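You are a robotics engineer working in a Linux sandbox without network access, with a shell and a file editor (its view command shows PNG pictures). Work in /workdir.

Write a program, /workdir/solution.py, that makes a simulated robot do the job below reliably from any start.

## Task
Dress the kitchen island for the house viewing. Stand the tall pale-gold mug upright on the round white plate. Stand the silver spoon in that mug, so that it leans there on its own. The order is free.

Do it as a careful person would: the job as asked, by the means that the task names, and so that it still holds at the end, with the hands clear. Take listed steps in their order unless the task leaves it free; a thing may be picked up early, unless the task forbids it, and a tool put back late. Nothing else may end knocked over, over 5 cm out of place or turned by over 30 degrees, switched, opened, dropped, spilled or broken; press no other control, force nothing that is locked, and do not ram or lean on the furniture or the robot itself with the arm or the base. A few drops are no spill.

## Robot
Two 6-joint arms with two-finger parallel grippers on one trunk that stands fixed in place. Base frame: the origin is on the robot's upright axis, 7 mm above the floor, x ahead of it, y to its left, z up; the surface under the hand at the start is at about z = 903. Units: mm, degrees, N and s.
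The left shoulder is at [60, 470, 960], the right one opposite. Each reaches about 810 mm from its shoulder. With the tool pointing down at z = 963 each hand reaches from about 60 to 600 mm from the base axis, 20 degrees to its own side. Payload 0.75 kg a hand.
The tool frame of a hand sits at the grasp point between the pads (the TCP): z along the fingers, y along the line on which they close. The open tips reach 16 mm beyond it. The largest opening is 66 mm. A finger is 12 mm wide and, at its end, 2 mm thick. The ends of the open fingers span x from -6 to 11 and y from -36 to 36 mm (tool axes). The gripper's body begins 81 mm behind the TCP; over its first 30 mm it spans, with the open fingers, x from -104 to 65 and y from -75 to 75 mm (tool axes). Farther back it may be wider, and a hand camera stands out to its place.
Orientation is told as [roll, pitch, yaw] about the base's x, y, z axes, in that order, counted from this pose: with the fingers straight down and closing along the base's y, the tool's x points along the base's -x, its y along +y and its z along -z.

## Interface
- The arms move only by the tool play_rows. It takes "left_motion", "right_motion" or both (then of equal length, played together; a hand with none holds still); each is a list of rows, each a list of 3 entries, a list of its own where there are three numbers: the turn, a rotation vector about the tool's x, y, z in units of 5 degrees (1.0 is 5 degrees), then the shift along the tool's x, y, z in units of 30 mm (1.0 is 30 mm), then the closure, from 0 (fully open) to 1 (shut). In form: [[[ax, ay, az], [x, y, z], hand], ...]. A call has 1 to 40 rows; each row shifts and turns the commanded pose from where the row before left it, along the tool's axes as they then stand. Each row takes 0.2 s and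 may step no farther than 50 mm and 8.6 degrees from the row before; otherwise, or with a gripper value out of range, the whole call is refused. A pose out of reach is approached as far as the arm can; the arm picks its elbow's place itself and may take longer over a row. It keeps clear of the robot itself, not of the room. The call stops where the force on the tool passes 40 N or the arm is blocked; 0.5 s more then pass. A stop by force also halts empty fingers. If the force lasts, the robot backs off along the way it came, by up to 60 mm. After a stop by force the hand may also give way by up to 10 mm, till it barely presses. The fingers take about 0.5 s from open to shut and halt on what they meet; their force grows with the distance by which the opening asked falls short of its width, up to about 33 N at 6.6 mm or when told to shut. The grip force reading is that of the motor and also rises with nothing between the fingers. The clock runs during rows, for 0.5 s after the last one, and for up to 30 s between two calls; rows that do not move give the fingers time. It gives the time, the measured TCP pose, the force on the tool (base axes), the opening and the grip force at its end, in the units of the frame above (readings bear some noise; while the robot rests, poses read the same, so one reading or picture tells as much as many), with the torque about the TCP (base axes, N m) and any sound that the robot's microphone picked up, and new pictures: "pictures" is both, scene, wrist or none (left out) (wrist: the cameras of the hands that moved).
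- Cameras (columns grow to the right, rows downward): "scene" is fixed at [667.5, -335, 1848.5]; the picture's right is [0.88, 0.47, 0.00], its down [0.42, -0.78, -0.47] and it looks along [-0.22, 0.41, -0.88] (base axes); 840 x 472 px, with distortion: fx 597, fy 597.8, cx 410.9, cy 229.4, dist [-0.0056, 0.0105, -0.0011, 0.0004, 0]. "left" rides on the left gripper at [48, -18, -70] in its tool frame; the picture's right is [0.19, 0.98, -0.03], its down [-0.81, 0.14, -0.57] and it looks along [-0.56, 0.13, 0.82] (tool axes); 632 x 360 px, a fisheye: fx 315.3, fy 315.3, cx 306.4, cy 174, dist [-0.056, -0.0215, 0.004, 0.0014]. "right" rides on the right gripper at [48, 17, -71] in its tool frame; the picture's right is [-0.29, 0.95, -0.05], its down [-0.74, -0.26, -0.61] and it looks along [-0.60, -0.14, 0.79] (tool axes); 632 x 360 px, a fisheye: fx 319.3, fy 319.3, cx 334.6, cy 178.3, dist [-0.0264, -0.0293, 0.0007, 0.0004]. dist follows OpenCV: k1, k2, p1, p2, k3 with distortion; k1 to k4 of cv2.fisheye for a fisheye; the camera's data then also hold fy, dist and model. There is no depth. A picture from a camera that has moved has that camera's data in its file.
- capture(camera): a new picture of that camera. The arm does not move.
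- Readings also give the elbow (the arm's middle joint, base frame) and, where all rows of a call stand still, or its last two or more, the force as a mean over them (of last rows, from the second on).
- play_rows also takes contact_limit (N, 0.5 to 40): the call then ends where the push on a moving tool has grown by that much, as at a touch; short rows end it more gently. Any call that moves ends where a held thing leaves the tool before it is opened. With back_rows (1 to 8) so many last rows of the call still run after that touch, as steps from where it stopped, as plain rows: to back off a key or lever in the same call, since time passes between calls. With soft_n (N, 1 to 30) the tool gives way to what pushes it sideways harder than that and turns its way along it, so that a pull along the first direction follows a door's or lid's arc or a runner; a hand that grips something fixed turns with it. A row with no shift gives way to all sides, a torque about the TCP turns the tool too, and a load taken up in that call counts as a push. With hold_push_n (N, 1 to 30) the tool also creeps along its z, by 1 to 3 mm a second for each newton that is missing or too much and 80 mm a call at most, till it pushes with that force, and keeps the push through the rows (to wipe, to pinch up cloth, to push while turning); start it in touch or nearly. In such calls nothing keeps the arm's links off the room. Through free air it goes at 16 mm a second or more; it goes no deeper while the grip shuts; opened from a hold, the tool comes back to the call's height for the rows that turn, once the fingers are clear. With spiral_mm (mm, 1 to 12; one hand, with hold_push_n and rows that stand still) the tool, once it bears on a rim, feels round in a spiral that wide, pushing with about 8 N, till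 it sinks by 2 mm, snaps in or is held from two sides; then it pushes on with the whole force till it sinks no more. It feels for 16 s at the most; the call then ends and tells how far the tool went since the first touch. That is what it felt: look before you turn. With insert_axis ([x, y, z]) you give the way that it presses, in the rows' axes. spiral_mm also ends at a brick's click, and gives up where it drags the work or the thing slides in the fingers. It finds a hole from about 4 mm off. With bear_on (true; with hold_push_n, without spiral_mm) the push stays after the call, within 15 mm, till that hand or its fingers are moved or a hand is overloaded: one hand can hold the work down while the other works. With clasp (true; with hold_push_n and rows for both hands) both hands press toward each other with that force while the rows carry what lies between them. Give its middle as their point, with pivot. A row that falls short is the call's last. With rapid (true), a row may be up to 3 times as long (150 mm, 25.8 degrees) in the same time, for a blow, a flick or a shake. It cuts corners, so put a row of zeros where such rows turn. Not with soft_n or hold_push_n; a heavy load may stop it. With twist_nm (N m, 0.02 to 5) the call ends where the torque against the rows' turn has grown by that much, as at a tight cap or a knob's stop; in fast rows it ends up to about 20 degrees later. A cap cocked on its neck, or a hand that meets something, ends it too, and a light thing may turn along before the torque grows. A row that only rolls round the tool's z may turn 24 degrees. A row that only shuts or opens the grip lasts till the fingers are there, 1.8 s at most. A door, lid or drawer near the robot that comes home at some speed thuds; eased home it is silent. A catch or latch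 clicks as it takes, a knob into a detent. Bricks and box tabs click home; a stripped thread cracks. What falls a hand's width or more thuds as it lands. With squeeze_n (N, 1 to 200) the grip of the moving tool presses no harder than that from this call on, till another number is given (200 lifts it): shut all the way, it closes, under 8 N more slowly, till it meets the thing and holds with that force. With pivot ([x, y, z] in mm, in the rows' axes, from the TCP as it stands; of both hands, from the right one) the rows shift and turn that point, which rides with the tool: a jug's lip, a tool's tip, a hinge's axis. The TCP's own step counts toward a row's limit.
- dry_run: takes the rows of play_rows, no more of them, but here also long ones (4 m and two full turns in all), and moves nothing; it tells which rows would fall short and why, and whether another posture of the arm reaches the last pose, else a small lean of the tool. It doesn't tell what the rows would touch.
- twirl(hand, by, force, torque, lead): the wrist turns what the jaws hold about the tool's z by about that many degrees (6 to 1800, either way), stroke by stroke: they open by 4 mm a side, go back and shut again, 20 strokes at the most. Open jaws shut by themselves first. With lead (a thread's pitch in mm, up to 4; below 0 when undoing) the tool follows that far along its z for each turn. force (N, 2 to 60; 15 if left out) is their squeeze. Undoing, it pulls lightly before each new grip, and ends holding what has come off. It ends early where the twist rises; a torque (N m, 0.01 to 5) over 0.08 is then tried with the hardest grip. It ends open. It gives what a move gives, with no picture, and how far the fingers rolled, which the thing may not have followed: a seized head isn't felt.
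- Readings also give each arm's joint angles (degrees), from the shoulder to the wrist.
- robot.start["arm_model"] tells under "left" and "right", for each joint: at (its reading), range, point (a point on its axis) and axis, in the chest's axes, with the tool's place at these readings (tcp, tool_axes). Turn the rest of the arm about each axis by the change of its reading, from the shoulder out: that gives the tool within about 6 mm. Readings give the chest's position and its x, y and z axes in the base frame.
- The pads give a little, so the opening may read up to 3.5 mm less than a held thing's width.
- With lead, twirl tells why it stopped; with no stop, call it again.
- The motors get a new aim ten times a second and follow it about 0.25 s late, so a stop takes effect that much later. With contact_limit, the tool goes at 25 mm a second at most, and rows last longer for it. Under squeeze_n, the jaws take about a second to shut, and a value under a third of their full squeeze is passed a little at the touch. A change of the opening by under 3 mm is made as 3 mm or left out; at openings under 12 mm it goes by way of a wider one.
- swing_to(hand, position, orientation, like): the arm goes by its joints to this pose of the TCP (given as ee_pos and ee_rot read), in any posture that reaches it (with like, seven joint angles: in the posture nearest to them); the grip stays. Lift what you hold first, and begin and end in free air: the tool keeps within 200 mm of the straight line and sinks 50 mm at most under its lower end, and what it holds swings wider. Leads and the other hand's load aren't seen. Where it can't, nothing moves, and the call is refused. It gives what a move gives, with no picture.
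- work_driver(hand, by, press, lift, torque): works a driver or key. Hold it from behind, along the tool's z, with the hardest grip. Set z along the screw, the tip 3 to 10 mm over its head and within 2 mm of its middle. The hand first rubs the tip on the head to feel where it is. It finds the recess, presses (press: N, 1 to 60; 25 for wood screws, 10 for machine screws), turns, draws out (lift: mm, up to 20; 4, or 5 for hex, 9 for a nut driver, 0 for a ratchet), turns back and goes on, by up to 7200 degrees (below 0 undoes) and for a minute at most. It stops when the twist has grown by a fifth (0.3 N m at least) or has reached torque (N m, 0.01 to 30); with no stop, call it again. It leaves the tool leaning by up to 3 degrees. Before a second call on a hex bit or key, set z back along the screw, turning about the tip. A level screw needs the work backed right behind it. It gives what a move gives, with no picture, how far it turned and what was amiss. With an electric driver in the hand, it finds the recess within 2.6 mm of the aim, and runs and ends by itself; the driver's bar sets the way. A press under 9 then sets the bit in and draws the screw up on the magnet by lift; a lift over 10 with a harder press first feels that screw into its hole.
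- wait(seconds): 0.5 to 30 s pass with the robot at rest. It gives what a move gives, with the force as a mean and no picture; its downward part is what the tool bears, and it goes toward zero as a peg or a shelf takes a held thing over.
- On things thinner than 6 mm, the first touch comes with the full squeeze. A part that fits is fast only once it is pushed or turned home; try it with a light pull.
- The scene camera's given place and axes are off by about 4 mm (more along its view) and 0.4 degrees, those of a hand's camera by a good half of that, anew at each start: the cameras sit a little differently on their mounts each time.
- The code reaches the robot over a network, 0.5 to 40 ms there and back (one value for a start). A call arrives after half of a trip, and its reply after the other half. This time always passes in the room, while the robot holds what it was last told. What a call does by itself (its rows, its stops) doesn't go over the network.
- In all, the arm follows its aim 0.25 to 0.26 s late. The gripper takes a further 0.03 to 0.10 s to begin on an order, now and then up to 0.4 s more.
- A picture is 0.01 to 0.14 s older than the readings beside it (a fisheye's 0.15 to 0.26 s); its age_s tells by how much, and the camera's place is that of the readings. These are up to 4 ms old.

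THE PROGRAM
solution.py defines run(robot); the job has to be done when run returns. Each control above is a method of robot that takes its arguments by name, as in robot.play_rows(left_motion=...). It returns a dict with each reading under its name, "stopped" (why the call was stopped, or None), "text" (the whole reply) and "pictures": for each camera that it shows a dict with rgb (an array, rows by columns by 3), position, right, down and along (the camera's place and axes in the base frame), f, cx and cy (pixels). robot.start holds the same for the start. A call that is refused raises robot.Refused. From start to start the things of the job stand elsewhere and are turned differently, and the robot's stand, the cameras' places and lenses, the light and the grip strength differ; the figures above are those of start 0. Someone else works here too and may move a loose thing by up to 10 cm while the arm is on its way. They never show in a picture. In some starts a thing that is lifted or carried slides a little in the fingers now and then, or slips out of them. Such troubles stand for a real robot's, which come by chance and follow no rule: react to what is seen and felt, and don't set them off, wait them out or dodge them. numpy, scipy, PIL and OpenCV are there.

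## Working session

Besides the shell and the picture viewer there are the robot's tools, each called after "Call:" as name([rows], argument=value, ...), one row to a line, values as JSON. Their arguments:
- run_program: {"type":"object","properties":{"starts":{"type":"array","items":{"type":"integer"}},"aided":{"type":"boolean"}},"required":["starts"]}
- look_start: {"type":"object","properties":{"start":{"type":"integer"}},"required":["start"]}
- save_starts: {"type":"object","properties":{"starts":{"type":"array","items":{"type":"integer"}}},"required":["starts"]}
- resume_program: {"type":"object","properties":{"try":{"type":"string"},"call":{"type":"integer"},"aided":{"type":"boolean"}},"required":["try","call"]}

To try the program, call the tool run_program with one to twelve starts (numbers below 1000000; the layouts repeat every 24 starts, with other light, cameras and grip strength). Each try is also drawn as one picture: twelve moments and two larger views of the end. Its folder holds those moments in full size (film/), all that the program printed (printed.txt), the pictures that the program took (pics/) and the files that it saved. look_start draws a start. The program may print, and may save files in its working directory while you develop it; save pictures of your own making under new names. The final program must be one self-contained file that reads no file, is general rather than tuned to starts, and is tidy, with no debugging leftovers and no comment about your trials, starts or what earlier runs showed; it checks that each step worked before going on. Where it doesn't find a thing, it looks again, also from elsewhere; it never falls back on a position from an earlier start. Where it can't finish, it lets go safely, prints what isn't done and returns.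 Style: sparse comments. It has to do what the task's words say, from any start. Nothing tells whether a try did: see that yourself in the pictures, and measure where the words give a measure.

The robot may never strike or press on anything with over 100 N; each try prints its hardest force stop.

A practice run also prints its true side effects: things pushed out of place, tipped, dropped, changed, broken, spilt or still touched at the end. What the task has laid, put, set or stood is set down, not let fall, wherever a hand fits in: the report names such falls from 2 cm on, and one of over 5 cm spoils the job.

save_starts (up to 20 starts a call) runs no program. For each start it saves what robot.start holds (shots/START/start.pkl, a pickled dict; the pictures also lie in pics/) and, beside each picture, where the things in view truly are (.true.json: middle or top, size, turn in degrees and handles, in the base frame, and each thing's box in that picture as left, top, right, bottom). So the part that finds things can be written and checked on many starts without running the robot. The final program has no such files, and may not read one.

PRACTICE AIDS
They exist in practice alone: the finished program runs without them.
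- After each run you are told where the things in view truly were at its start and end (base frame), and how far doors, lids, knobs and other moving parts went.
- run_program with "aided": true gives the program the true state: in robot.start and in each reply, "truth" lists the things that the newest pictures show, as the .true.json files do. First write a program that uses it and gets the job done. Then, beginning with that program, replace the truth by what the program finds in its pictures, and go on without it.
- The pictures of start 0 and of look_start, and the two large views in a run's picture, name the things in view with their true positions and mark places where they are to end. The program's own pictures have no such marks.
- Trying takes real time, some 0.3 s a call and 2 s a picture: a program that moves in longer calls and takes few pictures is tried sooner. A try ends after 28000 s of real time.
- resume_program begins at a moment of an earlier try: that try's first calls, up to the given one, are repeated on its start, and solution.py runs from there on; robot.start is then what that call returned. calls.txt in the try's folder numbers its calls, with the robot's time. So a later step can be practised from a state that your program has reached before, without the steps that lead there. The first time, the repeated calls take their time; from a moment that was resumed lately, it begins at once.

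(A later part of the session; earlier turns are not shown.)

```bash
cd /workdir && wc -l dev/*.py | head -20 && cat dev/c_motion.py
```

```text
   161 dev/a_geom.py
   491 dev/b_vision.py
    55 dev/base0.py
   215 dev/c_motion.py
     7 dev/crop.py
   627 dev/d_task.py
    18 dev/e1.py
    30 dev/e2.py
    24 dev/e3.py
    31 dev/e4.py
    30 dev/e5.py
    22 dev/e6.py
    11 dev/e7.py
     6 dev/ed.py
    22 dev/helpers.py
    30 dev/lagfit.py
    44 dev/shape.py
     7 dev/sheet.py
    19 dev/t1.py
    14 dev/t10.py


# ------------------------------------------------------------------ motion

JOINT_LOW = np.array([-130, -90, 37, -150, 12, -166])
JOINT_HIGH = np.array([130, 66, 168, 150, 121, 166])
JOINT_ENDS = [-170, -100, 30, -173, 0, -173], [170, 69, 175, 173, 125, 173]


def leeway(hand, poses):
    """Degrees by which the joints stay off their limits and off a straight elbow or wrist."""
    q = np.array([inverse(hand, *pose) for pose in poses])
    margins = np.minimum(q - JOINT_LOW, JOINT_HIGH - q)
    margins[:, 2] = np.minimum(margins[:, 2], 0.45 * margins[:, 2])
    straight = q[:, 4] < 28
    margins[straight, 3:] = np.maximum(margins[straight, 3:], margins[straight, 3:] / 10)
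    return margins.min()


def eased(steps):
    s = np.linspace(0, 1, int(1.5 * steps) + 2)[1:]
    return s * s * (3 - 2 * s)


def line(start, goal, step=12.0):
    return [between(start, goal, s) for s in eased(apart(start, goal) / step)]


def joint_line(hand, a, b, pace=1.0):
    return [forward(hand, a + s * (b - a)) for s in eased(np.max(abs(b - a) / [5, 5, 6, 10, 8, 10]) / pace)]


def gentle_step(q):
    """Degrees a row for shoulder and elbow: the straighter the arm, the sooner a jerk reads as a push."""
    return np.array([0.5, 0.35]) * (1 + (max(q[2] - 52, 0) / 8) ** 2)


def swept(hand, poses):
    return np.vstack([hull for pose in poses for hull in arm_hulls(hand, *pose, FULL_OPENING)])


def off_mug(x, points, headroom=70, handle=32):
    """Least gap between the points and the mug, with headroom for a spoon in it."""
    local = to_local(x, MUG, points)
    beside = np.hypot(local[:, 0] - np.clip(local[:, 0], 0, handle), local[:, 1]) - 48
    return np.max([beside, local[:, 2] - MUG_HEIGHT - headroom, -local[:, 2]], axis=0).min()


def room(x, hand, poses):
    """Least gap between the arm and the mug or the flat things on the island."""
    points = swept(hand, poses)
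    return min(off_mug(x, points), np.maximum(points[:, 2] - x[TABLE] - PLATE_HEIGHT, 230 - points[:, 0]).min())


class Arm:
    """One arm, steered in believed true poses, with the give of its joints made up for."""

    def __init__(self, job, hand):
        self.job, self.hand = job, hand
        self.order, self.opening, self.trail = self.reading, FULL_OPENING, []
        self.learnt = self.unladen = np.zeros((2, 6))
        self.astray = False
        self.home = np.array([270.0, 690.0 * SIDE[hand], 1150.0]), aim(25 * SIDE[hand], 80)
        self.mount = mount_offset(job.picture(hand), *self.reading, self.width)

    @property
    def reading(self):
        turn = Rotation.from_euler("xyz", self.job.reply[self.hand + "_ee_rot"], degrees=True)
        return np.array(self.job.reply[self.hand + "_ee_pos"], float), turn.as_matrix() @ TOOL_DOWN

    @property
    def pose(self):
        (p, R), error = self.reading, self.job.x[ERROR[self.hand]]
        return p + error[:3], rot(error[3:]) @ R

    @property
    def width(self):
        return self.job.reply[self.hand + "_width"]

    @property
    def parked(self):
        return apart(self.reading, self.home) < 60

    def joints(self, pose):
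        error = self.job.x[ERROR[self.hand]]
        return inverse(self.hand, pose[0] - error[:3], rot(error[3:]).T @ pose[1])

    def lags(self, q):
        """Reading minus order of each joint, while its angle grows and while it shrinks."""
        out = np.sin(np.radians([q[1] + CRANK, q[1] + q[2]])) @ [UPPER_ARM, FOREARM] / 500 - 1
        return self.learnt + [[-0.2, -0.1 + 1.6 * out, -0.6 - 0.9 * out, 0, 0, 0],
                              [0.2, 2.5 + 3.5 * out, 0.4 - 1.7 * out, 0, 0, 0]]

    def call(self, control, **arguments):
        try:
            reply = self.job.reply = getattr(self.job.robot, control)(**arguments)
        except self.job.robot.Refused as refusal:
            raise Setback(str(refusal)) from refusal
        if reply["stopped"] or "out of reach" in reply["text"]:
            self.order, self.astray = self.reading, not reply["stopped"]
            reason = reply["stopped"] or f"a pose is out of the {self.hand} hand's reach"
            strained = "force" in reason and inverse(self.hand, *self.order)[2] < 68
            raise (Strain if strained else Setback)(reason)

    def play(self, orders, rest=1):
        rows, closure = [], 1 - self.opening / FULL_OPENING
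        for p, R in orders:
            shift, turn = p - self.order[0], rotvec(self.order[1].T @ R)
            parts = int(max(np.linalg.norm(shift) / 48, np.linalg.norm(turn) / 8.4)) + 1
            for i in range(parts):
                axes = self.order[1] @ rot(turn * i / parts)
                rows.append([(turn / parts / 5).tolist(), (shift @ axes / parts / 30).tolist(), closure])
            self.order = p, R
        rows += [[[0, 0, 0], [0, 0, 0], closure]] * rest
        for first in range(0, len(rows), 40):
            self.call("play_rows", **{self.hand + "_motion": rows[first:first + 40]})

    def steer(self, poses, learn):
        q = inverse(self.hand, *self.reading)
        orders = [inverse(self.hand, *self.order)]
        lag = wrap(q - orders[0])
        for pose in poses:
            goal = np.clip(self.joints(pose), *JOINT_ENDS)
            bounds = self.lags(goal)
            lag, q = np.clip(lag - 12 * wrap(goal - q), *bounds), goal
            step = wrap(np.clip(q - lag, *JOINT_ENDS) - orders[-1])
            parts = int(np.max(abs(step[1:3]) / gentle_step(q))) + 1
            orders.extend(orders[-1] + np.linspace(0, step, parts + 1)[1:])
        self.play([forward(self.hand, order) for order in orders[1:]])
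        if learn:
            miss = np.clip(wrap(inverse(self.hand, *self.reading) - q), -1.5, 1.5)
            self.learnt = np.clip(self.learnt + np.where(lag == bounds, 1.0, 0.5) * miss, -3, 3)

    def follow(self, poses, learn=True):
        self.job.belief.drift(self.hand, apart(self.pose, poses[-1]))
        self.trail += poses
        for _ in range(2):
            with suppress(Strain):
                return self.steer(poses, learn)
            poses = poses[np.argmin([apart(self.pose, pose) for pose in poses]):]
            poses = line(self.pose, poses[0], 6) + poses[1:]
        self.steer(poses, learn)

    def move(self, goal, step=12.0, within=2.0):
        for _ in range(4):
            self.follow(line(self.pose, goal, step))
            if np.linalg.norm(self.pose[0] - goal[0]) < within:
                return
        if np.linalg.norm(self.pose[0] - goal[0]) > 2 * within + 3:
            raise Setback(f"the {self.hand} hand does not get to its place")

    def travel(self, goal):
        """Go by the joints through free air, lifting the whole arm as far as the things require."""
        self.job.belief.forget(self.hand)
        start, end = self.joints(self.pose), self.joints(goal)
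        routes = []
        for lifts in np.ndindex(3, 3):
            stops = [start, *(q - np.eye(6)[1] * min(15 * n, q[1] - JOINT_LOW[1])
                              for q, n in zip((start, end), lifts)), end]
            route = [pose for a, b in zip(stops, stops[1:]) for pose in joint_line(self.hand, a, b)]
            gaps = [min(room(self.job.x, self.hand, [pose]), 90) for pose in route[::2]]
            routes.append((min(gaps) + 0.3 * np.mean(gaps) - 2 * sum(lifts), route))
        self.opening = FULL_OPENING
        self.follow(best(routes)[1])

    def park(self):
        if not self.parked:
            with suppress(Setback):
                self.travel(self.home)
        if self.astray or not self.parked or self.job.reply[self.hand + "_joint angles"][5] < 0:
            turn = Rotation.from_matrix(self.home[1] @ TOOL_DOWN).as_euler("xyz", degrees=True)
            posture = np.insert(inverse(self.hand, *self.home), 2, 0)
            posture[::2] *= -SIDE[self.hand]
            self.call("swing_to", hand=self.hand, position=self.home[0].tolist(), orientation=turn.tolist(),
                      like=posture.tolist())
            self.order, self.astray = self.home, False

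    def grip(self, opening):
        self.learnt = self.unladen = self.learnt if self.opening else self.unladen
        self.opening, self.trail = opening, [self.pose]
        self.play([], rest=5)

    def touch_down(self, goal, beyond, firmness):
        """Sink to the goal, or at most that far beyond it, till something bears the hand."""
        self.follow(line(self.pose, raised(goal, 22), 6))
        forces, heights = [], [np.inf, np.inf]
        for level in range(18, -beyond - 12, -4):
            self.follow(line(raised(goal, level + 4), raised(goal, level), 3), learn=False)
            forces.append(self.job.reply[self.hand + "_wrist_force"][2])
            heights.append(self.pose[0][2] - goal[0][2])
            support = heights[-1] - level + 0.6 * (forces[-1] - np.median(forces))
            doubt = 0.7 * max(heights[-1] - 0.4 * beyond, 0) + 3 * max(heights[-3] - heights[-1] - 3, 0)
            if support > firmness + min(doubt, 14) or heights[-1] < -beyond:
                return

    def put_back(self):
        """Take what the hand still holds back along the way that it came."""
        trail = list(self.trail)
        for _ in range(4):
            if self.opening > 0 or self.width < 0.5:
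                return
            trail = trail[:np.argmin([apart(self.pose, pose) for pose in trail]) + 1]
            with suppress(Setback):
                self.follow(line(self.pose, trail[-1], 8) + trail[::-1])
                return

    def let_go(self, opening, way_out):
        """Open the fingers, then back off as far as the arm can."""
        with suppress(Setback):
            self.grip(max(opening, self.opening))
        route = line(self.pose, shifted(self.pose, way_out), 8)
        while len(route) > 1 and leeway(self.hand, route[-1:]) < min(leeway(self.hand, route[:1]), 0) - 18:
            route.pop()
        with suppress(Setback):
            self.follow(route)
```

```bash
cd /workdir && sed -n 1,520p dev/d_task.py
```

```text
# ---------------------------------------------------------------- planning
# A hold is the pose of a hand in a thing's grip frame. Plans are tuples that begin with their leeway.

MUG_PINCH, SPOON_PINCH = np.array([3.0, 0, 9]), np.array([3.0, 0, 10])
MUG_OPENING, SPOON_OPENING, CARRY_HEIGHT = 31.0, 28.0, 39.0
SPOON_PITCH, SPOON_POINT = 112.0, np.array([33.5, 0, 15])
AMPLE = 8.0


def pinch_pose(point, azimuth, pitch, pinch=SPOON_PINCH):
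    R = aim(azimuth, pitch)
    return point - R @ pinch, R


def first_ample(plans):
    """The first plan with ample leeway, else the one with the most."""
    seen = []
    for plan in plans:
        if plan[0] >= AMPLE:
            return plan
        seen.append(plan)
    return best(seen)


def outward(hand, point):
    return bearing(point[:2] - shoulder(hand)[:2])


def hands_near(point):
    return sorted(HANDS, key=lambda hand: np.linalg.norm(point[:2] - shoulder(hand)[:2]))


def on_plate(x):
    return off_plate(x, place_of(x, MUG)) < 24 and not fallen(x)


def off_spoon(x, place):
    spine = to_world(x, SPOON, np.linspace(SPOON_END, SPOON_POINT, 11))
    return np.linalg.norm(spine[:, :2] - place, axis=1).min()


def headway(x, pose):
    """Height of the hand's body over the island and the plate."""
    points = pose[0] + np.vstack(HAND_HULLS) @ pose[1].T
    over_plate = np.linalg.norm(points[:, :2] - place_of(x, PLATE), axis=1) < PLATE_RADIUS + 20
    return (points[:, 2] - PLATE_HEIGHT * over_plate).min() - x[TABLE]


def with_mug(x, place, yaw):
    x = x.copy()
    lift = PLATE_FLOOR if off_plate(x, place) < 40 else 0
    x[[MUG, MUG + 1, MUG + YAW, MUG + LIFT, MUG + DIP, MUG + ROLL]] = *place, yaw, lift, 0, 0
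    return x


def way_out(hold, back, aside=0.0):
    """The shift, in the mug's frame, that takes the fingers off its rim or out of its handle."""
    if hold[0][2] > 30:
        return -back * hold[1][:, 2]
    return np.array([-aside, -back * np.sign(hold[1][1, 2]), 0])


def mug_pose(x, hold, back=0.0, aside=0.0):
    return compose(grip_frame(x, MUG), shifted(hold, way_out(hold, back, aside)))


def aloft(x, hold, pose):
    """The hand's pose, raised or lowered till the lowest point of the held mug is at carrying height."""
    grip, R = compose(pose, inverted(hold))
    lowest = grip[2] + ((MUG_HULL - GRIP[MUG]) @ R[2]).min() * x[MUG + SIZE] / 100
    return raised(pose, x[TABLE] + CARRY_HEIGHT - lowest)


def hover_pose(x, hold):
    return aloft(x, hold, mug_pose(x, hold))


def mug_leeway(hand, x, hold, back=60):
    return leeway(hand, [mug_pose(x, hold), mug_pose(x, hold, back), hover_pose(x, hold)])


def rim_holds(x):
    """Holds on the upper half of the lying mug's rim, one finger inside, from its top down."""
    top = bearing(frame_of(x, MUG)[1][2])
    for pitch, angle, azimuth in product((40, 60), sorted(range(-105, 106, 15), key=abs), (90, -90)):
        wall = rot_z(top + angle) @ [mug_radius(139) - 2, 0, 139] - GRIP[MUG]
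        yield compose((wall * x[MUG + SIZE] / 100, rot_z(top + angle) @ rot_y(5)),
                      pinch_pose(0, azimuth, pitch, MUG_PINCH))


def mug_grasp(hand, x):
    """Leeway and hold of a hand that takes the mug by its handle or, if it lies, by its rim."""
    if fallen(x):
        return best((min(mug_leeway(hand, x, hold, 100), headway(x, mug_pose(x, hold)) - 12), hold)
                    for hold in rim_holds(x))
    azimuth = -90 if to_local(x, MUG, shoulder(hand))[1] > 0 else 90
    holds = [pinch_pose(0, azimuth, pitch, MUG_PINCH) for pitch in (22, 14, 32, 40)]
    return first_ample((mug_leeway(hand, x, hold, 100), hold) for hold in holds)


def easy_yaw(hand, x, hold, place):
    """The mug's yaw at a new place for which the hand need not turn much."""
    return outward(hand, place) - bearing(hold[1][:, 2]) if fallen(x) else x[MUG + YAW]


def carry_leeway(hand, x, goal, hold):
    margin = mug_leeway(hand, goal, hold)
    if margin < 0:
        return margin
    return min(margin, leeway(hand, line(hover_pose(x, hold), hover_pose(goal, hold), 40)))


def placing(hand, x, hold):
    """Leeway and outcome of setting the mug on the plate, turned as little as will do."""
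    plate = place_of(x, PLATE)
    goals = (with_mug(x, plate - short * heading(outward(hand, plate))[:2], easy_yaw(hand, x, hold, plate) + turn)
             for short in (0, 8) for turn in sorted(range(-120, 121, 8), key=abs))
    return first_ample((carry_leeway(hand, x, goal, hold), goal) for goal in goals)


def mug_plan(x):
    """Leeway, hand and outcome of taking the mug straight to the plate."""
    plans = []
    for hand in HANDS:
        margin, hold = mug_grasp(hand, x)
        then, goal = placing(hand, x, hold) if margin > -AMPLE else (-99, x)
        plans.append((min(margin, then), hand, goal))
    return best(plans)


def spoon_frame(x):
    """Grip frame of the lying spoon, with part of its roll as far as the table allows."""
    roll = np.clip(0.6 * x[SPOON + ROLL], -11, 11) * (abs(x[SPOON + ROLL]) < 45)
    return to_world(x, SPOON, GRIP[SPOON]), rot_z(x[SPOON + YAW]) @ rot([roll, 0, 0])


def spoon_grasp(hand, x):
    """Leeway, skew and pitch of a hand that takes the lying spoon by its handle."""
    def plan(skew, pitch):
        pose = compose(spoon_frame(x), pinch_pose(0, 180 + skew, pitch))
        margin = leeway(hand, [pose, raised(pose, 40)]) + 4
        return min(margin, off_mug(x, swept(hand, [pose]), 0) - 15) if margin > 0 else margin, skew, pitch

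    return first_ample(plan(skew, SPOON_PITCH + change)
                       for skew in (0, -12, 12, -24, 24) for change in (0, -8, 6, -16))


def hanging_pose(x, hold, point, azimuth, tilt):
    """The hand's pose with the spoon's point there, swung outward by tilt from plumb."""
    grip, axes = inverted(hold)
    chord = axes @ (SPOON_POINT - GRIP[SPOON]) * x[SPOON + SIZE] / 100
    R = aim(azimuth, np.degrees(np.arcsin(unit(chord)[2])) - tilt) @ rot_z(-bearing(chord))
    return point - R @ (grip + chord), R


def dipping_route(x, hold, azimuth, tilt, shares=(1, 0.7, 0.4, 0.1)):
    """Poses that take the spoon's point down the mug's axis, from over its rim (1) to its floor (0)."""
    floor, rim = to_world(x, MUG, [MUG_FLOOR * UP, MUG_HEIGHT * UP])
    return [hanging_pose(x, hold, floor + s * (rim + 25 * UP - floor), azimuth, 1 + tilt - (1 - s) * min(tilt, 19))
            for s in shares]


def resting_pose(hand, x, hold, azimuth):
    """The pose that brings the spoon's point nearest to the mug's floor, with the fingers off the rim."""
    floor, rim = to_world(x, MUG, [MUG_FLOOR * UP, MUG_HEIGHT * UP])
    poses = (hanging_pose(x, hold, floor + 0.8 * min(lean, 0) * heading(azimuth), azimuth, lean)
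             for lean in (-12, -8, -4, 1, 6, 11))
    p, R = first_ample((leeway(hand, [raised(pose, 15)]) + 5, pose) for pose in poses)[1]
    fingers = p + np.vstack(finger_hulls(SPOON_OPENING)) @ R.T - rim
    over_rim = abs(np.hypot(fingers[:, 0], fingers[:, 1]) - 42) < 8
    return raised((p, R), 2 - fingers[over_rim, 2].min(initial=2))


def spoon_stances(hand, x, hold, side=1, start=None):
    """Leeway, azimuth and tilt of the ways to lower the spoon into the mug."""
    for tilt in (10, 19, 24, 29):
        for aside in (15, 30, 0, 50, -15, -30, -50):
            azimuth = outward(hand, place_of(x, MUG)) + side * aside
            route = dipping_route(x, hold, azimuth, tilt)
            approach = line(start, route[0], 20)[3:] if start else []
            yield leeway(hand, approach + route) + 3, azimuth, tilt


def spoon_plan(x):
    """Leeway and hand for standing the spoon in the mug as things are."""
    def plan(hand):
        margin, _, pitch = spoon_grasp(hand, x)
        return min(margin, first_ample(spoon_stances(hand, x, pinch_pose(0, 180, pitch)))[0]), hand

    return first_ample(plan(hand) for hand in hands_near(place_of(x, SPOON)))


def erecting_routes(hand, x, start, pitch):
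    """Leeway, legs, azimuth and tilt of the ways from the lying spoon to one that hangs beside the mug."""
    hold, point = pinch_pose(0, 180, pitch), start[0] + start[1] @ SPOON_PINCH
    spine = (np.linspace(0, SPOON_POINT - GRIP[SPOON] - 11 * UP, 5) - hold[0]) @ hold[1]
    body = np.vstack([spine, 1.15 * np.vstack(HAND_HULLS) + 25 * UP])
    away = unit(np.append(point[:2] - place_of(x, MUG), 0))
    for lift in (26, 100, 190):
        for margin, azimuth, tilt in spoon_stances(hand, x, hold, -np.sign(inverse(hand, *start)[5])):
            aside = azimuth - outward(hand, place_of(x, MUG))
            erect = pinch_pose(point + (lift + 150) * UP, outward(hand, point) + aside, pitch - 94)
            turn = [raised((p, R), point[2] + lift - p[2] - (body @ R[2]).min())
                    for p, R in joint_line(hand, inverse(hand, *raised(start, 26)), inverse(hand, *erect), 0.5)]
            rise = line(turn[-1], shifted(dipping_route(x, hold, azimuth, tilt)[0], 110 * away), 14)
            route = (turn + rise)[::3]
            gap = min(off_mug(x, np.vstack([p + spine @ R.T for p, R in route]), 0) - 10,
                      off_mug(x, swept(hand, route[::2]), 0) - 15)
            yield min(margin, leeway(hand, route) + 4, gap), (turn, rise), azimuth, tilt


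def direct_plan(x, spoon_lies):
    """Leeway, hand and outcome of the first step of a plan without stopovers; no outcome means the spoon."""
    if on_plate(x):
        return *spoon_plan(x), None
    margin, hand, goal = mug_plan(x)
    if not spoon_lies or margin < -AMPLE:
        return margin, hand, goal
    after = spoon_plan(goal)[0] if off_spoon(x, place_of(x, PLATE)) > 65 else -99
    before, spoon_hand = spoon_plan(x)
    if after >= min(before, AMPLE) or fallen(x):
        return min(margin, after), hand, goal
    return min(margin, before), spoon_hand, None


def stopover_plans(x, spoon_lies, ground):
    """Leeway, hand and outcome of first moving the mug to a free spot, nearest spots first."""
    places = np.mgrid[ground[0][0]:ground[1][0]:35, ground[0][1]:ground[1][1]:35].reshape(2, -1).T
    grasps = {hand: mug_grasp(hand, x) for hand in HANDS}
    for place in sorted(places, key=lambda place: np.linalg.norm(place - place_of(x, MUG))):
        if off_plate(x, place) < x[PLATE + SIZE] / 100 * PLATE_RADIUS + 52 or spoon_lies and off_spoon(x, place) < 75:
            continue
        for turn, (hand, (margin, hold)) in product((0, -20, 20, -45, 45, -80, 80), grasps.items()):
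            goal = with_mug(x, place, easy_yaw(hand, x, hold, place) + turn)
            if margin > -3 and carry_leeway(hand, x, goal, hold) >= min(margin - 2, AMPLE):
                then = max(mug_grasp(h, goal)[0] for h in HANDS) if fallen(x) else direct_plan(goal, spoon_lies)[0]
                yield then, hand, goal


def drag_grasp(hand, x, thing):
    """Leeway and hold of a hand that pinches the handle of a lying thing from above, as steeply as it can."""
    point, axes = grip_frame(x, thing)
    bar = axes[:, 2 if thing == MUG else 0]

    def plan(pitch, aside, side):
        along = aim(outward(hand, point) + aside, pitch)[:, 2]
        across = side * unit(np.cross(bar, along))
        R = np.c_[np.cross(across, along), across, along]
        pose = point - R @ SPOON_PINCH, R
        margin = min(leeway(hand, [pose, raised(pose, 45)]), headway(x, pose), 55 - 100 * abs(across[2]))
        if margin > -AMPLE:
            points = np.vstack(arm_hulls(hand, *pose, SPOON_OPENING))
            margin = min(margin, off_mug(x, points, 0, 0) + 8 if thing == MUG else off_mug(x, points, 0) - 8)
        return margin, compose(inverted((point, axes)), pose)

    return first_ample(plan(*choice) for choice in product((90, 75, 62, 52, 45), (0, -20, 20, -40, 40, -65, 65), (1, -1)))


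def footprint(x, thing):
    spine = np.linspace(SPOON_END, SPOON_POINT, 11)
    hull = {MUG: np.vstack([MUG_HULL, RING * 37 + 76 * UP]), PLATE: RING * PLATE_RADIUS, SPOON: spine}[thing]
    return to_world(x, thing, hull)


def drag_plans(x, thing, others, ground):
    """Leeway, hand, hold and end pose of dragging a lying thing to where it can be taken, short ways first."""
    point, axes = grip_frame(x, thing)
    shape = (footprint(x, thing) - point) @ axes
    obstacles = cKDTree(np.vstack([footprint(x, other)[:, :2] for other in others]))
    grasps = [(*drag_grasp(hand, x, thing), hand) for hand in hands_near(point)]
    moves = product(range(-200, 81, 40), range(-200, 201, 40), range(-125, 126, 25))
    for dx, dy, turn in sorted(moves, key=np.linalg.norm)[1:]:
        frame = point + [dx, dy, 0], rot_z(turn) @ axes
        stages = [(p + shape @ R.T)[:, :2] for p, R in (between((point, axes), frame, s / 4) for s in range(5))]
        gaps = [obstacles.query(stage)[0].min() for stage in stages]
        if min(gaps) < min(gaps[0] - 3, 20) or gaps[-1] < 25 or stages[-1][:, 0].mean() < ground[0][0]:
            continue
        goal = Belief(x, np.eye(len(x))).put(thing, frame, 1, 1, 1).x
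        for margin, hold, hand in grasps:
            if margin > -4:
                end = compose(frame, hold)
                way = leeway(hand, line(compose((point, axes), hold), end, 40)) + max(AMPLE + 2 - margin, 0)
                yield min(way, way > 0 and TAKING[thing](hand, goal)[0] - 6), hand, hold, end


TAKING = {MUG: mug_grasp, SPOON: spoon_grasp}


# --------------------------------------------------------------------- job

SURE = {MUG: 0.5, PLATE: 0.55, SPOON: 0.36}
FOUND = {MUG: 0.57, PLATE: 0.65, SPOON: 0.47}


class Job:
    def __init__(self, robot):
        self.robot, self.reply, self.belief = robot, robot.start, Belief()
        self.arms = {hand: Arm(self, hand) for hand in HANDS}
        self.spoon_lies, self.spoon_in, self.ground, self.error_limit = True, False, None, 28

    @property
    def x(self):
        return self.belief.x

    def other(self, arm):
        return self.arms[HANDS[arm.hand == "left"]]

    def take_arm(self, hand):
        self.other(self.arms[hand]).park()
        return self.arms[hand]

    # Looking

    def picture(self, camera):
        return self.robot.capture(camera=camera)["pictures"][camera]

    def view(self, camera):
        picture = dict(self.picture(camera))
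        if camera in self.arms:
            picture["position"] = picture["position"] + self.arms[camera].reading[1] @ self.arms[camera].mount
        return View(camera, picture, {hand: (*arm.reading, arm.width) for hand, arm in self.arms.items()}, self.x)

    def accept(self, belief, thing, scores=SURE):
        if belief.score > scores[thing]:
            self.belief = belief
        return belief.score > scores[thing]

    def confirm(self, view, thing):
        """Whether the thing shows about where it is believed to be."""
        belief = self.belief.copy().loosen(thing, [2, 2, 1, 0.3]).matched(view, thing)
        error = np.linalg.norm(belief.x[ERROR[view.name]][:3]) if view.name in ERROR else 0
        if error > self.error_limit and belief.score > SURE[thing]:
            # Likelier a moved thing than a hand so far off, unless it keeps coming up.
            self.error_limit += 5
            return False
        return self.accept(belief, thing)

    def find(self, view, thing):
        return self.confirm(view, thing) or self.accept(self.belief.discovered(view, thing), thing, FOUND)

    def guess(self, view, thing):
        belief = self.belief.discovered(view, thing)
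        return best_of([belief, self.belief.with_mug_fallen(view)]) if thing == MUG else belief

    def expect(self, arm, thing):
        if not self.confirm(self.view(arm.hand), thing):
            raise Setback(f"the {NAMES[thing]} is not where it was")

    def watch(self, arm, point, distances, other_poses=()):
        """Bring a hand's camera to bear on a point, clear of the other arm in those poses, if it can."""
        other = self.other(arm)
        taken = cKDTree(swept(other.hand, [other.pose, *other_poses]))
        for distance in distances:
            for pitch in (80, 70, 60, 50):
                R = aim(outward(arm.hand, point), pitch)
                pose = point - distance * R @ unit([-0.45, 0.18 * SIDE[arm.hand], 1]), R
                if (leeway(arm.hand, [pose]) > 3 and room(self.x, arm.hand, [pose]) > 70
                        and taken.query(swept(arm.hand, [pose]))[0].min() > 90):
                    arm.travel(pose)
                    return True
        return False

    def search(self, thing, hint):
        """Look for a thing with the hands' cameras: at a hinted place, then all over the island."""
        spots = [(hands_near(hint)[0], np.append(hint, self.x[TABLE]))]
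        spots += [(hand, (shoulder(hand) + 560 * heading(-SIDE[hand] * inward)) * [1, 1, 0] + self.x[TABLE] * UP)
                  for hand in hands_near(hint) for inward in (45, 15, -15)]
        for hand, spot in spots:
            if (self.watch(self.take_arm(hand), spot, (220, 280, 340, 420))
                    and self.accept(self.guess(self.view(hand), thing), thing, FOUND)):
                return True
        return False

    def look_into_mug(self, hand, votes):
        """Measure the mug from close by, adding to the votes on its handle; gives a belief with the spoon in it."""
        if not self.watch(self.take_arm(hand), to_world(self.x, MUG, [10, 0, 95]), (200, 240, 300, 380, 480)):
            return self.belief.copy()
        view = self.view(hand)
        if not self.accept(self.belief.matched(view, MUG, False).with_handle(view, votes), MUG):
            raise Setback("the mug is not where it was")
        votes += self.belief.handle_votes(view)
        self.confirm(view, PLATE)
        return self.belief.with_spoon_in_mug(view)

    def survey(self):
        """Find all three things afresh."""
        for arm in self.arms.values():
            arm.park()
        view = self.view("scene")
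        for thing in (PLATE, MUG):
            if not self.confirm(view, thing):
                guess = self.guess(view, thing)
                if not (self.accept(guess, thing, FOUND) or self.search(thing, place_of(guess.x, thing))):
                    raise Impasse(f"the {NAMES[thing]} is not to be seen")
        if fallen(self.x):
            self.spoon_in, self.spoon_lies = False, self.accept(self.belief.discovered(view, SPOON), SPOON, FOUND)
            return
        near, far = hands_near(place_of(self.x, MUG))
        votes = self.belief.handle_votes(view)
        leaning = self.look_into_mug(near, votes)
        lying = self.belief.discovered(view, SPOON)
        unseen = not self.spoon_lies and leaning.score < SURE[SPOON] and lying.score < FOUND[SPOON]
        if unseen or self.belief.spread(MUG + YAW) > 15:
            leaning = self.look_into_mug(far, votes)
            lying = self.belief.discovered(view, SPOON)
        odds = leaning.score - lying.score + (-0.15 if self.spoon_lies else 0.15)
        self.spoon_in = odds > 0 and self.accept(leaning, SPOON)
        self.spoon_lies = not self.spoon_in and (
            self.accept(lying, SPOON, FOUND) or self.search(SPOON, place_of(lying.x, SPOON)))

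    def sight(self, arm, thing, holds, target):
        """Find the target again; gives the likeliest of the holds, corrected by the pictures."""
        other = self.other(arm)
        views = [self.view(camera) for camera in ["scene"] + [other.hand] * (not other.parked)]
        if not (any([self.confirm(view, target) for view in views]) or any(self.find(view, target) for view in views)):
            raise Setback(f"the {NAMES[target]} is not to be seen")
        views, results = [view.without_rims(self.x) if thing == SPOON else view for view in views], []
        for hold in holds:
            belief = self.belief.put(thing, compose(arm.pose, inverted(hold)), 7, 4 if thing == MUG else 0.1, 5)
            total = 0.0 if results else 0.15
            for view in views:
                match = belief.matched(view, thing)
                if match.score > SURE[thing]:
                    belief, total = match, total + match.score - 0.3
            results.append((total, belief))
        self.belief = best(results)[1]
        return compose(inverted(grip_frame(self.x, thing)), arm.pose)

    # The mug

    def take_mug(self, arm, hold):
        self.expect(arm, MUG)
        for back, aside in ((85, 15), (45, 0)):
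            arm.move(mug_pose(self.x, hold, back, aside), within=6)
            self.expect(arm, MUG)
        arm.grip(MUG_OPENING)
        arm.move(mug_pose(self.x, hold, 22), 6)
        self.confirm(self.view(arm.hand), MUG)
        arm.move(mug_pose(self.x, hold), 5, within=2.5)
        arm.grip(0)
        if not (1.5 if fallen(self.x) else 4) < arm.width < 14:
            raise Setback("the fingers have missed the mug")

    def carry_mug(self, arm, hold, goal):
        offset = place_of(goal, MUG) - place_of(goal, PLATE)
        arm.move(hover_pose(self.x, hold), 6, within=5)
        for _ in range(4):
            start, end = arm.pose, hover_pose(goal, hold)
            legs = int(apart(start, end) / 90) + 1
            with suppress(Strain):
                for leg in range(1, legs + 1):
                    arm.move(aloft(self.x, hold, between(start, end, leg / legs)), 12, within=5)
            slips = [(hold[0], hold[1] @ rot_y(slip)) for slip in (0, -15, 15, -30, 30, -45, 45)]
            hold = self.sight(arm, MUG, slips, PLATE)
            if on_plate(goal) and off_plate(self.x, place_of(goal, PLATE)) > 15:
                margin, goal = placing(arm.hand, self.x, hold)
                offset = place_of(goal, MUG) - place_of(goal, PLATE)
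                if margin < 0:
                    raise Setback("the plate has been moved out of reach")
            else:
                goal = with_mug(self.x, place_of(self.x, PLATE) + offset, goal[MUG + YAW])
            end = mug_pose(goal, hold)
            if apart(arm.pose, raised(end, arm.pose[0][2] - end[0][2])) < 10:
                break
        miss = (arm.pose[0] - end[0])[:2]
        if np.linalg.norm(miss) > 20:
            raise Setback("the mug does not get to its place")
        goal = with_mug(self.x, place_of(goal, MUG) + miss, goal[MUG + YAW])
        arm.touch_down(mug_pose(goal, hold), 14, 6.5)
        self.belief = self.belief.put(MUG, grip_frame(goal, MUG), 0.1, 5, 0.1).loosen(MUG, [7, 7])

    def move_mug(self, arm, goal):
        hold = mug_grasp(arm.hand, self.x)[1]
        back = first_ample((mug_leeway(arm.hand, self.x, hold, back) + AMPLE, back) for back in (140, 100))[1]
        arm.travel(mug_pose(self.x, hold, back, 25))
        self.watch(self.other(arm), to_world(goal, MUG, 60 * UP), (280, 340, 420, 520, 640),
                   line(hover_pose(self.x, hold), hover_pose(goal, hold), 90))
        try:
            self.take_mug(arm, hold)
            self.carry_mug(arm, hold, goal)
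        except Setback:
            arm.put_back()
            raise
        finally:
            arm.let_go(MUG_OPENING, arm.pose[1] @ hold[1].T @ way_out(hold, 110))

    # The spoon

    def take_spoon(self, arm):
        """Gives the pose and the pitch with which the spoon was taken."""
        _, skew, pitch = spoon_grasp(arm.hand, self.x)
        hold = pinch_pose(0, 180 + skew, pitch)
        arm.travel(raised(compose(spoon_frame(self.x), hold), 95))
        self.expect(arm, SPOON)
        arm.opening = SPOON_OPENING + 12
        arm.move(raised(compose(spoon_frame(self.x), hold), 42), within=6)
        self.expect(arm, SPOON)
        arm.opening = SPOON_OPENING + abs(skew) / 3
        arm.touch_down(compose(spoon_frame(self.x), hold), 26, 10)
        arm.grip(0)
        start = arm.pose
        if 0.5 < arm.width < 17:
            arm.follow(line(start, raised(start, 16), 4))
        if not 0.5 < arm.width < 17:
            raise Setback("the fingers have missed the spoon")
        return start, pitch

    def dip_spoon(self, arm, hold, azimuth, tilt):
        """Bring the hanging spoon over the mug and lower it to the floor."""
        for look in range(5):
            twists = (90, -90) if arm.width < 4 and not look else (0,)
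            holds = [compose((0, rot([twist, 0, 0]) @ rot_y(-droop)), hold) for droop in (0, 18, 36) for twist in twists]
            before = place_of(self.x, MUG)
            hold = self.sight(arm, SPOON, holds, MUG)
            if np.linalg.norm(place_of(self.x, MUG) - before) > 15 or leeway(
                    arm.hand, dipping_route(self.x, hold, azimuth, tilt)) < 0:
                side = 1 if wrap(azimuth - outward(arm.hand, before)) > 0 else -1
                margin, azimuth, tilt = first_ample(spoon_stances(arm.hand, self.x, hold, side, arm.pose))
```

```bash
cd /workdir && sed -n 520,640p dev/d_task.py; cat dev/mk.sh; cat dev/sm.sh; cat dev/ev.sh; cat dev/z*.py
```

```text
                margin, azimuth, tilt = first_ample(spoon_stances(arm.hand, self.x, hold, side, arm.pose))
                if margin < -5:
                    raise Setback("the spoon cannot be brought over the mug")
            top = dipping_route(self.x, hold, azimuth, tilt)[0]
            if apart(arm.pose, top) < 9:
                break
            if top[0][2] > arm.pose[0][2] + 8:
                arm.move(raised(arm.pose, top[0][2] - arm.pose[0][2]), within=6)
            arm.move(top, 9, within=4)
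        for pose in dipping_route(self.x, hold, azimuth, tilt, (1, 0.75, 0.5, 0.25)):
            arm.move(pose, 8, within=4)
        spoon = compose(arm.pose, inverted(hold))
        self.confirm(self.view(arm.hand), MUG)
        hold = compose(inverted(spoon), arm.pose)
        arm.follow(line(arm.pose, resting_pose(arm.hand, self.x, hold, azimuth), 4))

    def stand_spoon(self, arm):
        self.watch(arm, to_world(self.x, SPOON, [-65, 0, 0]), (130, 170, 220, 280))
        self.belief.loosen(SPOON, [5, 5, 2, 1, 0, 1.5, 9])
        if not self.find(self.view(arm.hand), SPOON) or spoon_grasp(arm.hand, self.x)[0] < -3:
            raise Setback("the spoon is not where it was")
        hold = pinch_pose(0, 180, SPOON_PITCH)
        stances = [pose for aside in (-30, 30) for pose in
                   dipping_route(self.x, hold, outward(arm.hand, place_of(self.x, MUG)) + aside, 10, (1, 0))]
        self.watch(self.other(arm), to_world(self.x, MUG, MUG_HEIGHT * UP), (220, 270, 330, 400, 500, 620),
                   [raised(compose(spoon_frame(self.x), hold), 95), *stances])
        try:
            start, pitch = self.take_spoon(arm)
            _, (turn, rise), azimuth, tilt = first_ample(erecting_routes(arm.hand, self.x, start, pitch))
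            arm.follow(line(arm.pose, turn[0], 6) + turn)
            arm.follow(rise)
            self.dip_spoon(arm, pinch_pose(0, 180, pitch), azimuth, tilt)
            self.spoon_lies = False
        except Setback:
            arm.put_back()
            raise
        finally:
            arm.let_go(SPOON_OPENING + 4, 50 * UP - 55 * arm.pose[1][:, 2])

    # The whole

    def drag(self, thing, arm, hold, end):
        """Slide a lying thing over the island by its handle."""
        def grasp(height):
            return raised(compose(grip_frame(self.x, thing), hold), height)

        arm.travel(shifted(grasp(50), -60 * grasp(0)[1][:, 2]))
        try:
            self.expect(arm, thing)
            arm.opening = SPOON_OPENING
            arm.move(grasp(42), within=6)
            self.expect(arm, thing)
            arm.touch_down(grasp(0), 26, 10)
            arm.grip(0)
            if arm.width < 0.5:
                raise Setback(f"the fingers have missed the {NAMES[thing]}")
            height = arm.pose[0][2] + 6
            arm.move(raised(arm.pose, 6), 4, within=5)
            arm.move(raised(end, height - end[0][2]), 7, within=8)
        finally:
            arm.let_go(SPOON_OPENING, 60 * UP - 50 * arm.pose[1][:, 2])

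    def next_step(self):
        if self.ground is None:
            places = np.array([place_of(self.x, thing) for thing in (MUG, PLATE, SPOON)[:2 + self.spoon_lies]])
            self.ground = places.min(0) - [70, 80], places.max(0) + [0, 80]
        things = (MUG, PLATE, SPOON)[:2 + self.spoon_lies]
        lying = MUG if fallen(self.x) else SPOON
        if lying in things and max(TAKING[lying](hand, self.x)[0] for hand in HANDS) < 2:
            plan = first_ample(chain([(-4,)], drag_plans(self.x, lying, set(things) - {lying}, self.ground)))
            if plan[0] > -4:
                return self.drag(lying, self.take_arm(plan[1]), *plan[2:])
        plan = direct_plan(self.x, self.spoon_lies)
        if plan[0] < 2:
            plan = first_ample(chain([plan], stopover_plans(self.x, self.spoon_lies, self.ground)))
        margin, hand, goal = plan
        if margin < -4:
            raise Impasse("the things cannot be brought together")
        if goal is None:
            self.stand_spoon(self.take_arm(hand))
        else:
            self.move_mug(self.take_arm(hand), goal)

    def undone(self):
        return (["the mug does not stand on the plate"] * (not on_plate(self.x))
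                + ["the spoon is not seen in the mug"] * (not self.spoon_in))

    def run(self):
        patience, undone = 16, ["the mug and the spoon have not been placed"]
        while patience >= 0:
            patience -= 1
            try:
                self.survey()
                undone = self.undone()
                if patience < 0 or on_plate(self.x) and not self.spoon_lies:
                    break
                self.next_step()
            except Setback as trouble:
                print("Setback:", trouble)
                patience -= 5 * isinstance(trouble, Impasse)
        for arm in self.arms.values():
            with suppress(Setback):
                arm.park()
        print("Not done: " + "; ".join(undone) if undone else "Done.")


def run(robot):
    Job(robot).run()
#!/bin/bash
cd /workdir
cat dev/a_geom.py dev/b_vision.py dev/c_motion.py dev/d_task.py > solution.py
[ "$1" = final ] || cat dev/helpers.py dev/z_debug.py $1 >> solution.py
python3 -m py_compile solution.py; rm -rf __pycache__
#!/bin/bash
# summary of runs
for r in $(ls -d /workdir/runs/$1); do echo -n "$(basename $r): "; grep -E "== [mds][ort]|STOPPED|PRINT|grip|touch" $r/log.txt | sed -E 's/^\[ *([0-9]+)[^]]*\] //; s/== move_mug (.).*/| M\1/; s/== stand_spoon (.).*/| S\1/; s/== drag ([0-9]+) (.).*/| D\1\2/; s/STOPPED.*at ([0-9]+) N.*/STOP\1/; s/STOPPED (.{60}).*/STOP \1/; s/touch None (-?[0-9]+).*/h\1/; s/grip [a-z]+ 0 ([0-9.]+).*/w\1/; s/grip [a-z]+ [0-9.]+ .*mug\[[^]]*\] y[-0-9]+ t([0-9]+).*/t\1/; s/grip [a-z]+ .*/o/; s/PRINT (.{0,50}).*/<\1>/' | uniq -c | sed -E "s/^ *1 //; s/^ *([0-9]+) /\1x/; s/Setback: //; s/is not where it was/moved/; s/stopped in row [0-9]+ .(.)[a-z]* hand.: the/\1/" | tr "\n" " "; echo; done
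#!/bin/bash
# run from to [pattern]
awk -v a=$2 -v b=$3 '{t=substr($0,2,6)+0} t>=a&&t<=b' /workdir/runs/$1/log.txt | grep -E "${4:-follow|STOP|grip|held|==|PRINT|touch}" | sed -E 's/STOPPED.*row ([0-9]*) \([a-z ]*\): the (.{12}).*/STOP \2/; s/ +/ /g; s/\[ /[/g; s/\. / /g; s/([0-9])\.[0-9]([] ])/\1\2/g; s/ \]/]/g; s/ point.*//; s/ plate\[.*//; s/follow (.)[a-z]* [0-9]+/\1/' | sed -E "${X:-s/ spoon\[.*//}" | uniq -c -f2 | sed -E 's/^ *1 //; s/^ *([0-9]+) /\1x/'

import pickle, time, traceback
LOG=[]; VIEWS=[]; S={'truth':{}, 'job':None}
def note(*a):
    LOG.append(f"[{S['job'].reply['time_s'] if S['job'] else 0:6.1f} #{S.get('n',0)}] "+' '.join(str(b) for b in a))
class Spy:
    def __init__(s,r): s.r=r; s.start=r.start; s.Refused=r.Refused
    def __getattr__(s,k):
        def f(**kw):
            rep=getattr(s.r,k)(**kw); S['n']=S.get('n',0)+1
            if rep.get('truth') is not None: S['truth']=rep['truth']
            if rep.get('stopped'): note('STOPPED',rep['stopped'])
            for l in rep.get('text','').split('\n'):
                if any(w in l for w in ('sound','thud','heard','reach','clear')): note('TEXT',l[:200])
            return rep
        return f
def tr(th):
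    T=S['truth']; T=T['things'] if isinstance(T,dict) and T else T
    c=[t for t in T if t['name']=={MUG:'latte mug',PLATE:'side plate',SPOON:'spoon'}[th] and 'centre' in t]
    return f"{NAMES[th]}{np.int_(c[0]['centre'])} y{c[0]['yaw']:.0f} t{c[0]['tilt']} z{c[0]['foot_top_z'][0]:.0f}" if c else ''
def hook(cls,name,before=None,after=None):
    if not hasattr(cls,name): return
    f=getattr(cls,name)
    def g(self,*a,**k):
        if before: before(self,*a,**k)
        r=f(self,*a,**k)
        if after: after(self,r,*a,**k)
        return r
    setattr(cls,name,g)
def a_view(j,v,cam):
    S['job']=j
    VIEWS.append(dict(v=v,name=cam,pic=v.lens,arms={h:(*a.reading,a.width) for h,a in j.arms.items()},x=j.x.copy(),cov=j.belief.cov.copy(),truth=S['truth'],fits=[],by=traceback.extract_stack()[-3].name,im=draw(v,j.x,())))
    v.k=len(VIEWS)-1; S['v']=v; note('view',v.k,cam,VIEWS[-1]['by'],tr(MUG),tr(SPOON),tr(PLATE))
hook(Belief,'refined',after=lambda b,r,v,*a,**k: setattr(r,'v',v))
hook(Belief,'with_handle',after=lambda b,r,v,*a,**k: setattr(r,'v',v))
def a_accept(j,ok,b,th,*a,**k):
    v=getattr(b,'v',S['v']); t=true_thing(S['truth'],th) if len(S['truth']) else None
    VIEWS[v.k]['fits'].append((th,b.x.copy(),b.score,ok)); draw(v,b.x,(th,),im=VIEWS[v.k]['im'],col=(0,200,0) if ok else (0,0,255))
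    if b.x[th]>-1000: note('   fit',NAMES[th],round(b.score,2),'OK' if ok else 'NO',b.x[th:th+7],'tab',round(b.x[0],1),'err',None if t is None else (b.x[th:th+4]-t[:4]),'hand',b.x[ERROR[v.name]] if v.name in ERROR else '')
def a_follow(arm,r,poses,*a,**k):
    note('follow',arm.hand,len(poses),poses[-1][0],'miss',arm.pose[0]-poses[-1][0],rotvec(arm.pose[1]@poses[-1][1].T),'F',np.array(arm.job.reply[arm.hand+'_wrist_force']),'w',arm.width,'q',np.int_(inverse(arm.hand,*arm.reading)),*((tr(MUG),tr(SPOON)) if arm.opening<45 else ()))
hook(Job,'run',before=lambda j: S.update(job=j)); hook(Job,'view',after=a_view); hook(Job,'accept',after=a_accept); hook(Arm,'follow',after=a_follow)
hook(Arm,'grip',after=lambda arm,r,o,*a,**k: note('grip',arm.hand,o,arm.width,arm.job.reply[arm.hand+'_finger_force'],tr(MUG),tr(SPOON)))
hook(Arm,'touch_down',after=lambda arm,r,g,*a,**k: note('touch',r,round(arm.pose[0][2]-g[0][2],1)))
for n in ('survey','move_mug','stand_spoon','drag'):
    hook(Job,n,before=lambda j,*a,n=n,**k: note('==',n,*[getattr(b,'hand',b[MUG:MUG+5] if isinstance(b,np.ndarray) else b) for b in a]))
def a_sight(j,hold,arm,th,holds,target):
    t=true_thing(S['truth'],th) if len(S['truth']) else None
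    for w in VIEWS[-2:]:
        if w['by'] in('sight','<listcomp>'):
            v=w['v']; draw(v,j.x,(th,),im=w['im'],col=(255,0,255)); sc=j.belief.copy().loosen(th,[1,1]).refined(v,th,j.x).score; w['fits'].append((th,j.x.copy(),sc,True)); note('   sight',v.name,round(sc,2))
    note('   held',NAMES[th],j.x[th:th+7],'true',t,'hold',hold[0],rotvec(hold[1]@holds[0][1].T),'point',to_world(j.x,th,SPOON_POINT if th==SPOON else [0,0,0]),'centre',to_world(j.x,th,[-65,0,10] if th==SPOON else [19,0,77]),'target',j.x[target:target+2],'tab',round(j.x[0],1))
hook(Job,'sight',after=a_sight)
hook(Job,'look_into_mug',after=lambda j,b,h,vo: (note('   leaning',round(b.score,2)),b.score>.2 and draw(S['v'],b.x,(SPOON,),im=VIEWS[-1]['im'],col=(255,0,255))))
hook(Job,'survey',after=lambda j,r: note('   state lies',j.spoon_lies,'in',j.spoon_in,'off',round(off_plate(j.x,j.x[1:3]),1)))
_print=print
def print(*a): note('PRINT',*a); _print(f"{S['job'].reply['time_s']:.0f}",' '.join(str(b) for b in a).split('; the commanded')[0])
_run=run
def run(robot):
    try: _run(Spy(robot))
    except Exception as e: _print("CRASH",repr(e),[(f.name,f.line[:70]) for f in traceback.extract_tb(e.__traceback__) if f.name!="g"][-3:])
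    _print('t',S['job'].reply['time_s'],'calls',S['n'],'views',len(VIEWS))
    open('log.txt','w').write('\n'.join(LOG)+'\n')
    for i,v in enumerate(VIEWS):
        im=v.pop('im'); v.pop('v'); cv2.putText(im,f"{i} {v['name']} {v['by']} "+' '.join(f'{f[2]:.2f}' for f in v['fits']),(5,im.shape[0]-8),0,.7,(0,255,255),2); cv2.imwrite(f'o{i:02d}.jpg',im)
    pickle.dump(VIEWS,open('views.pkl','wb'))
```

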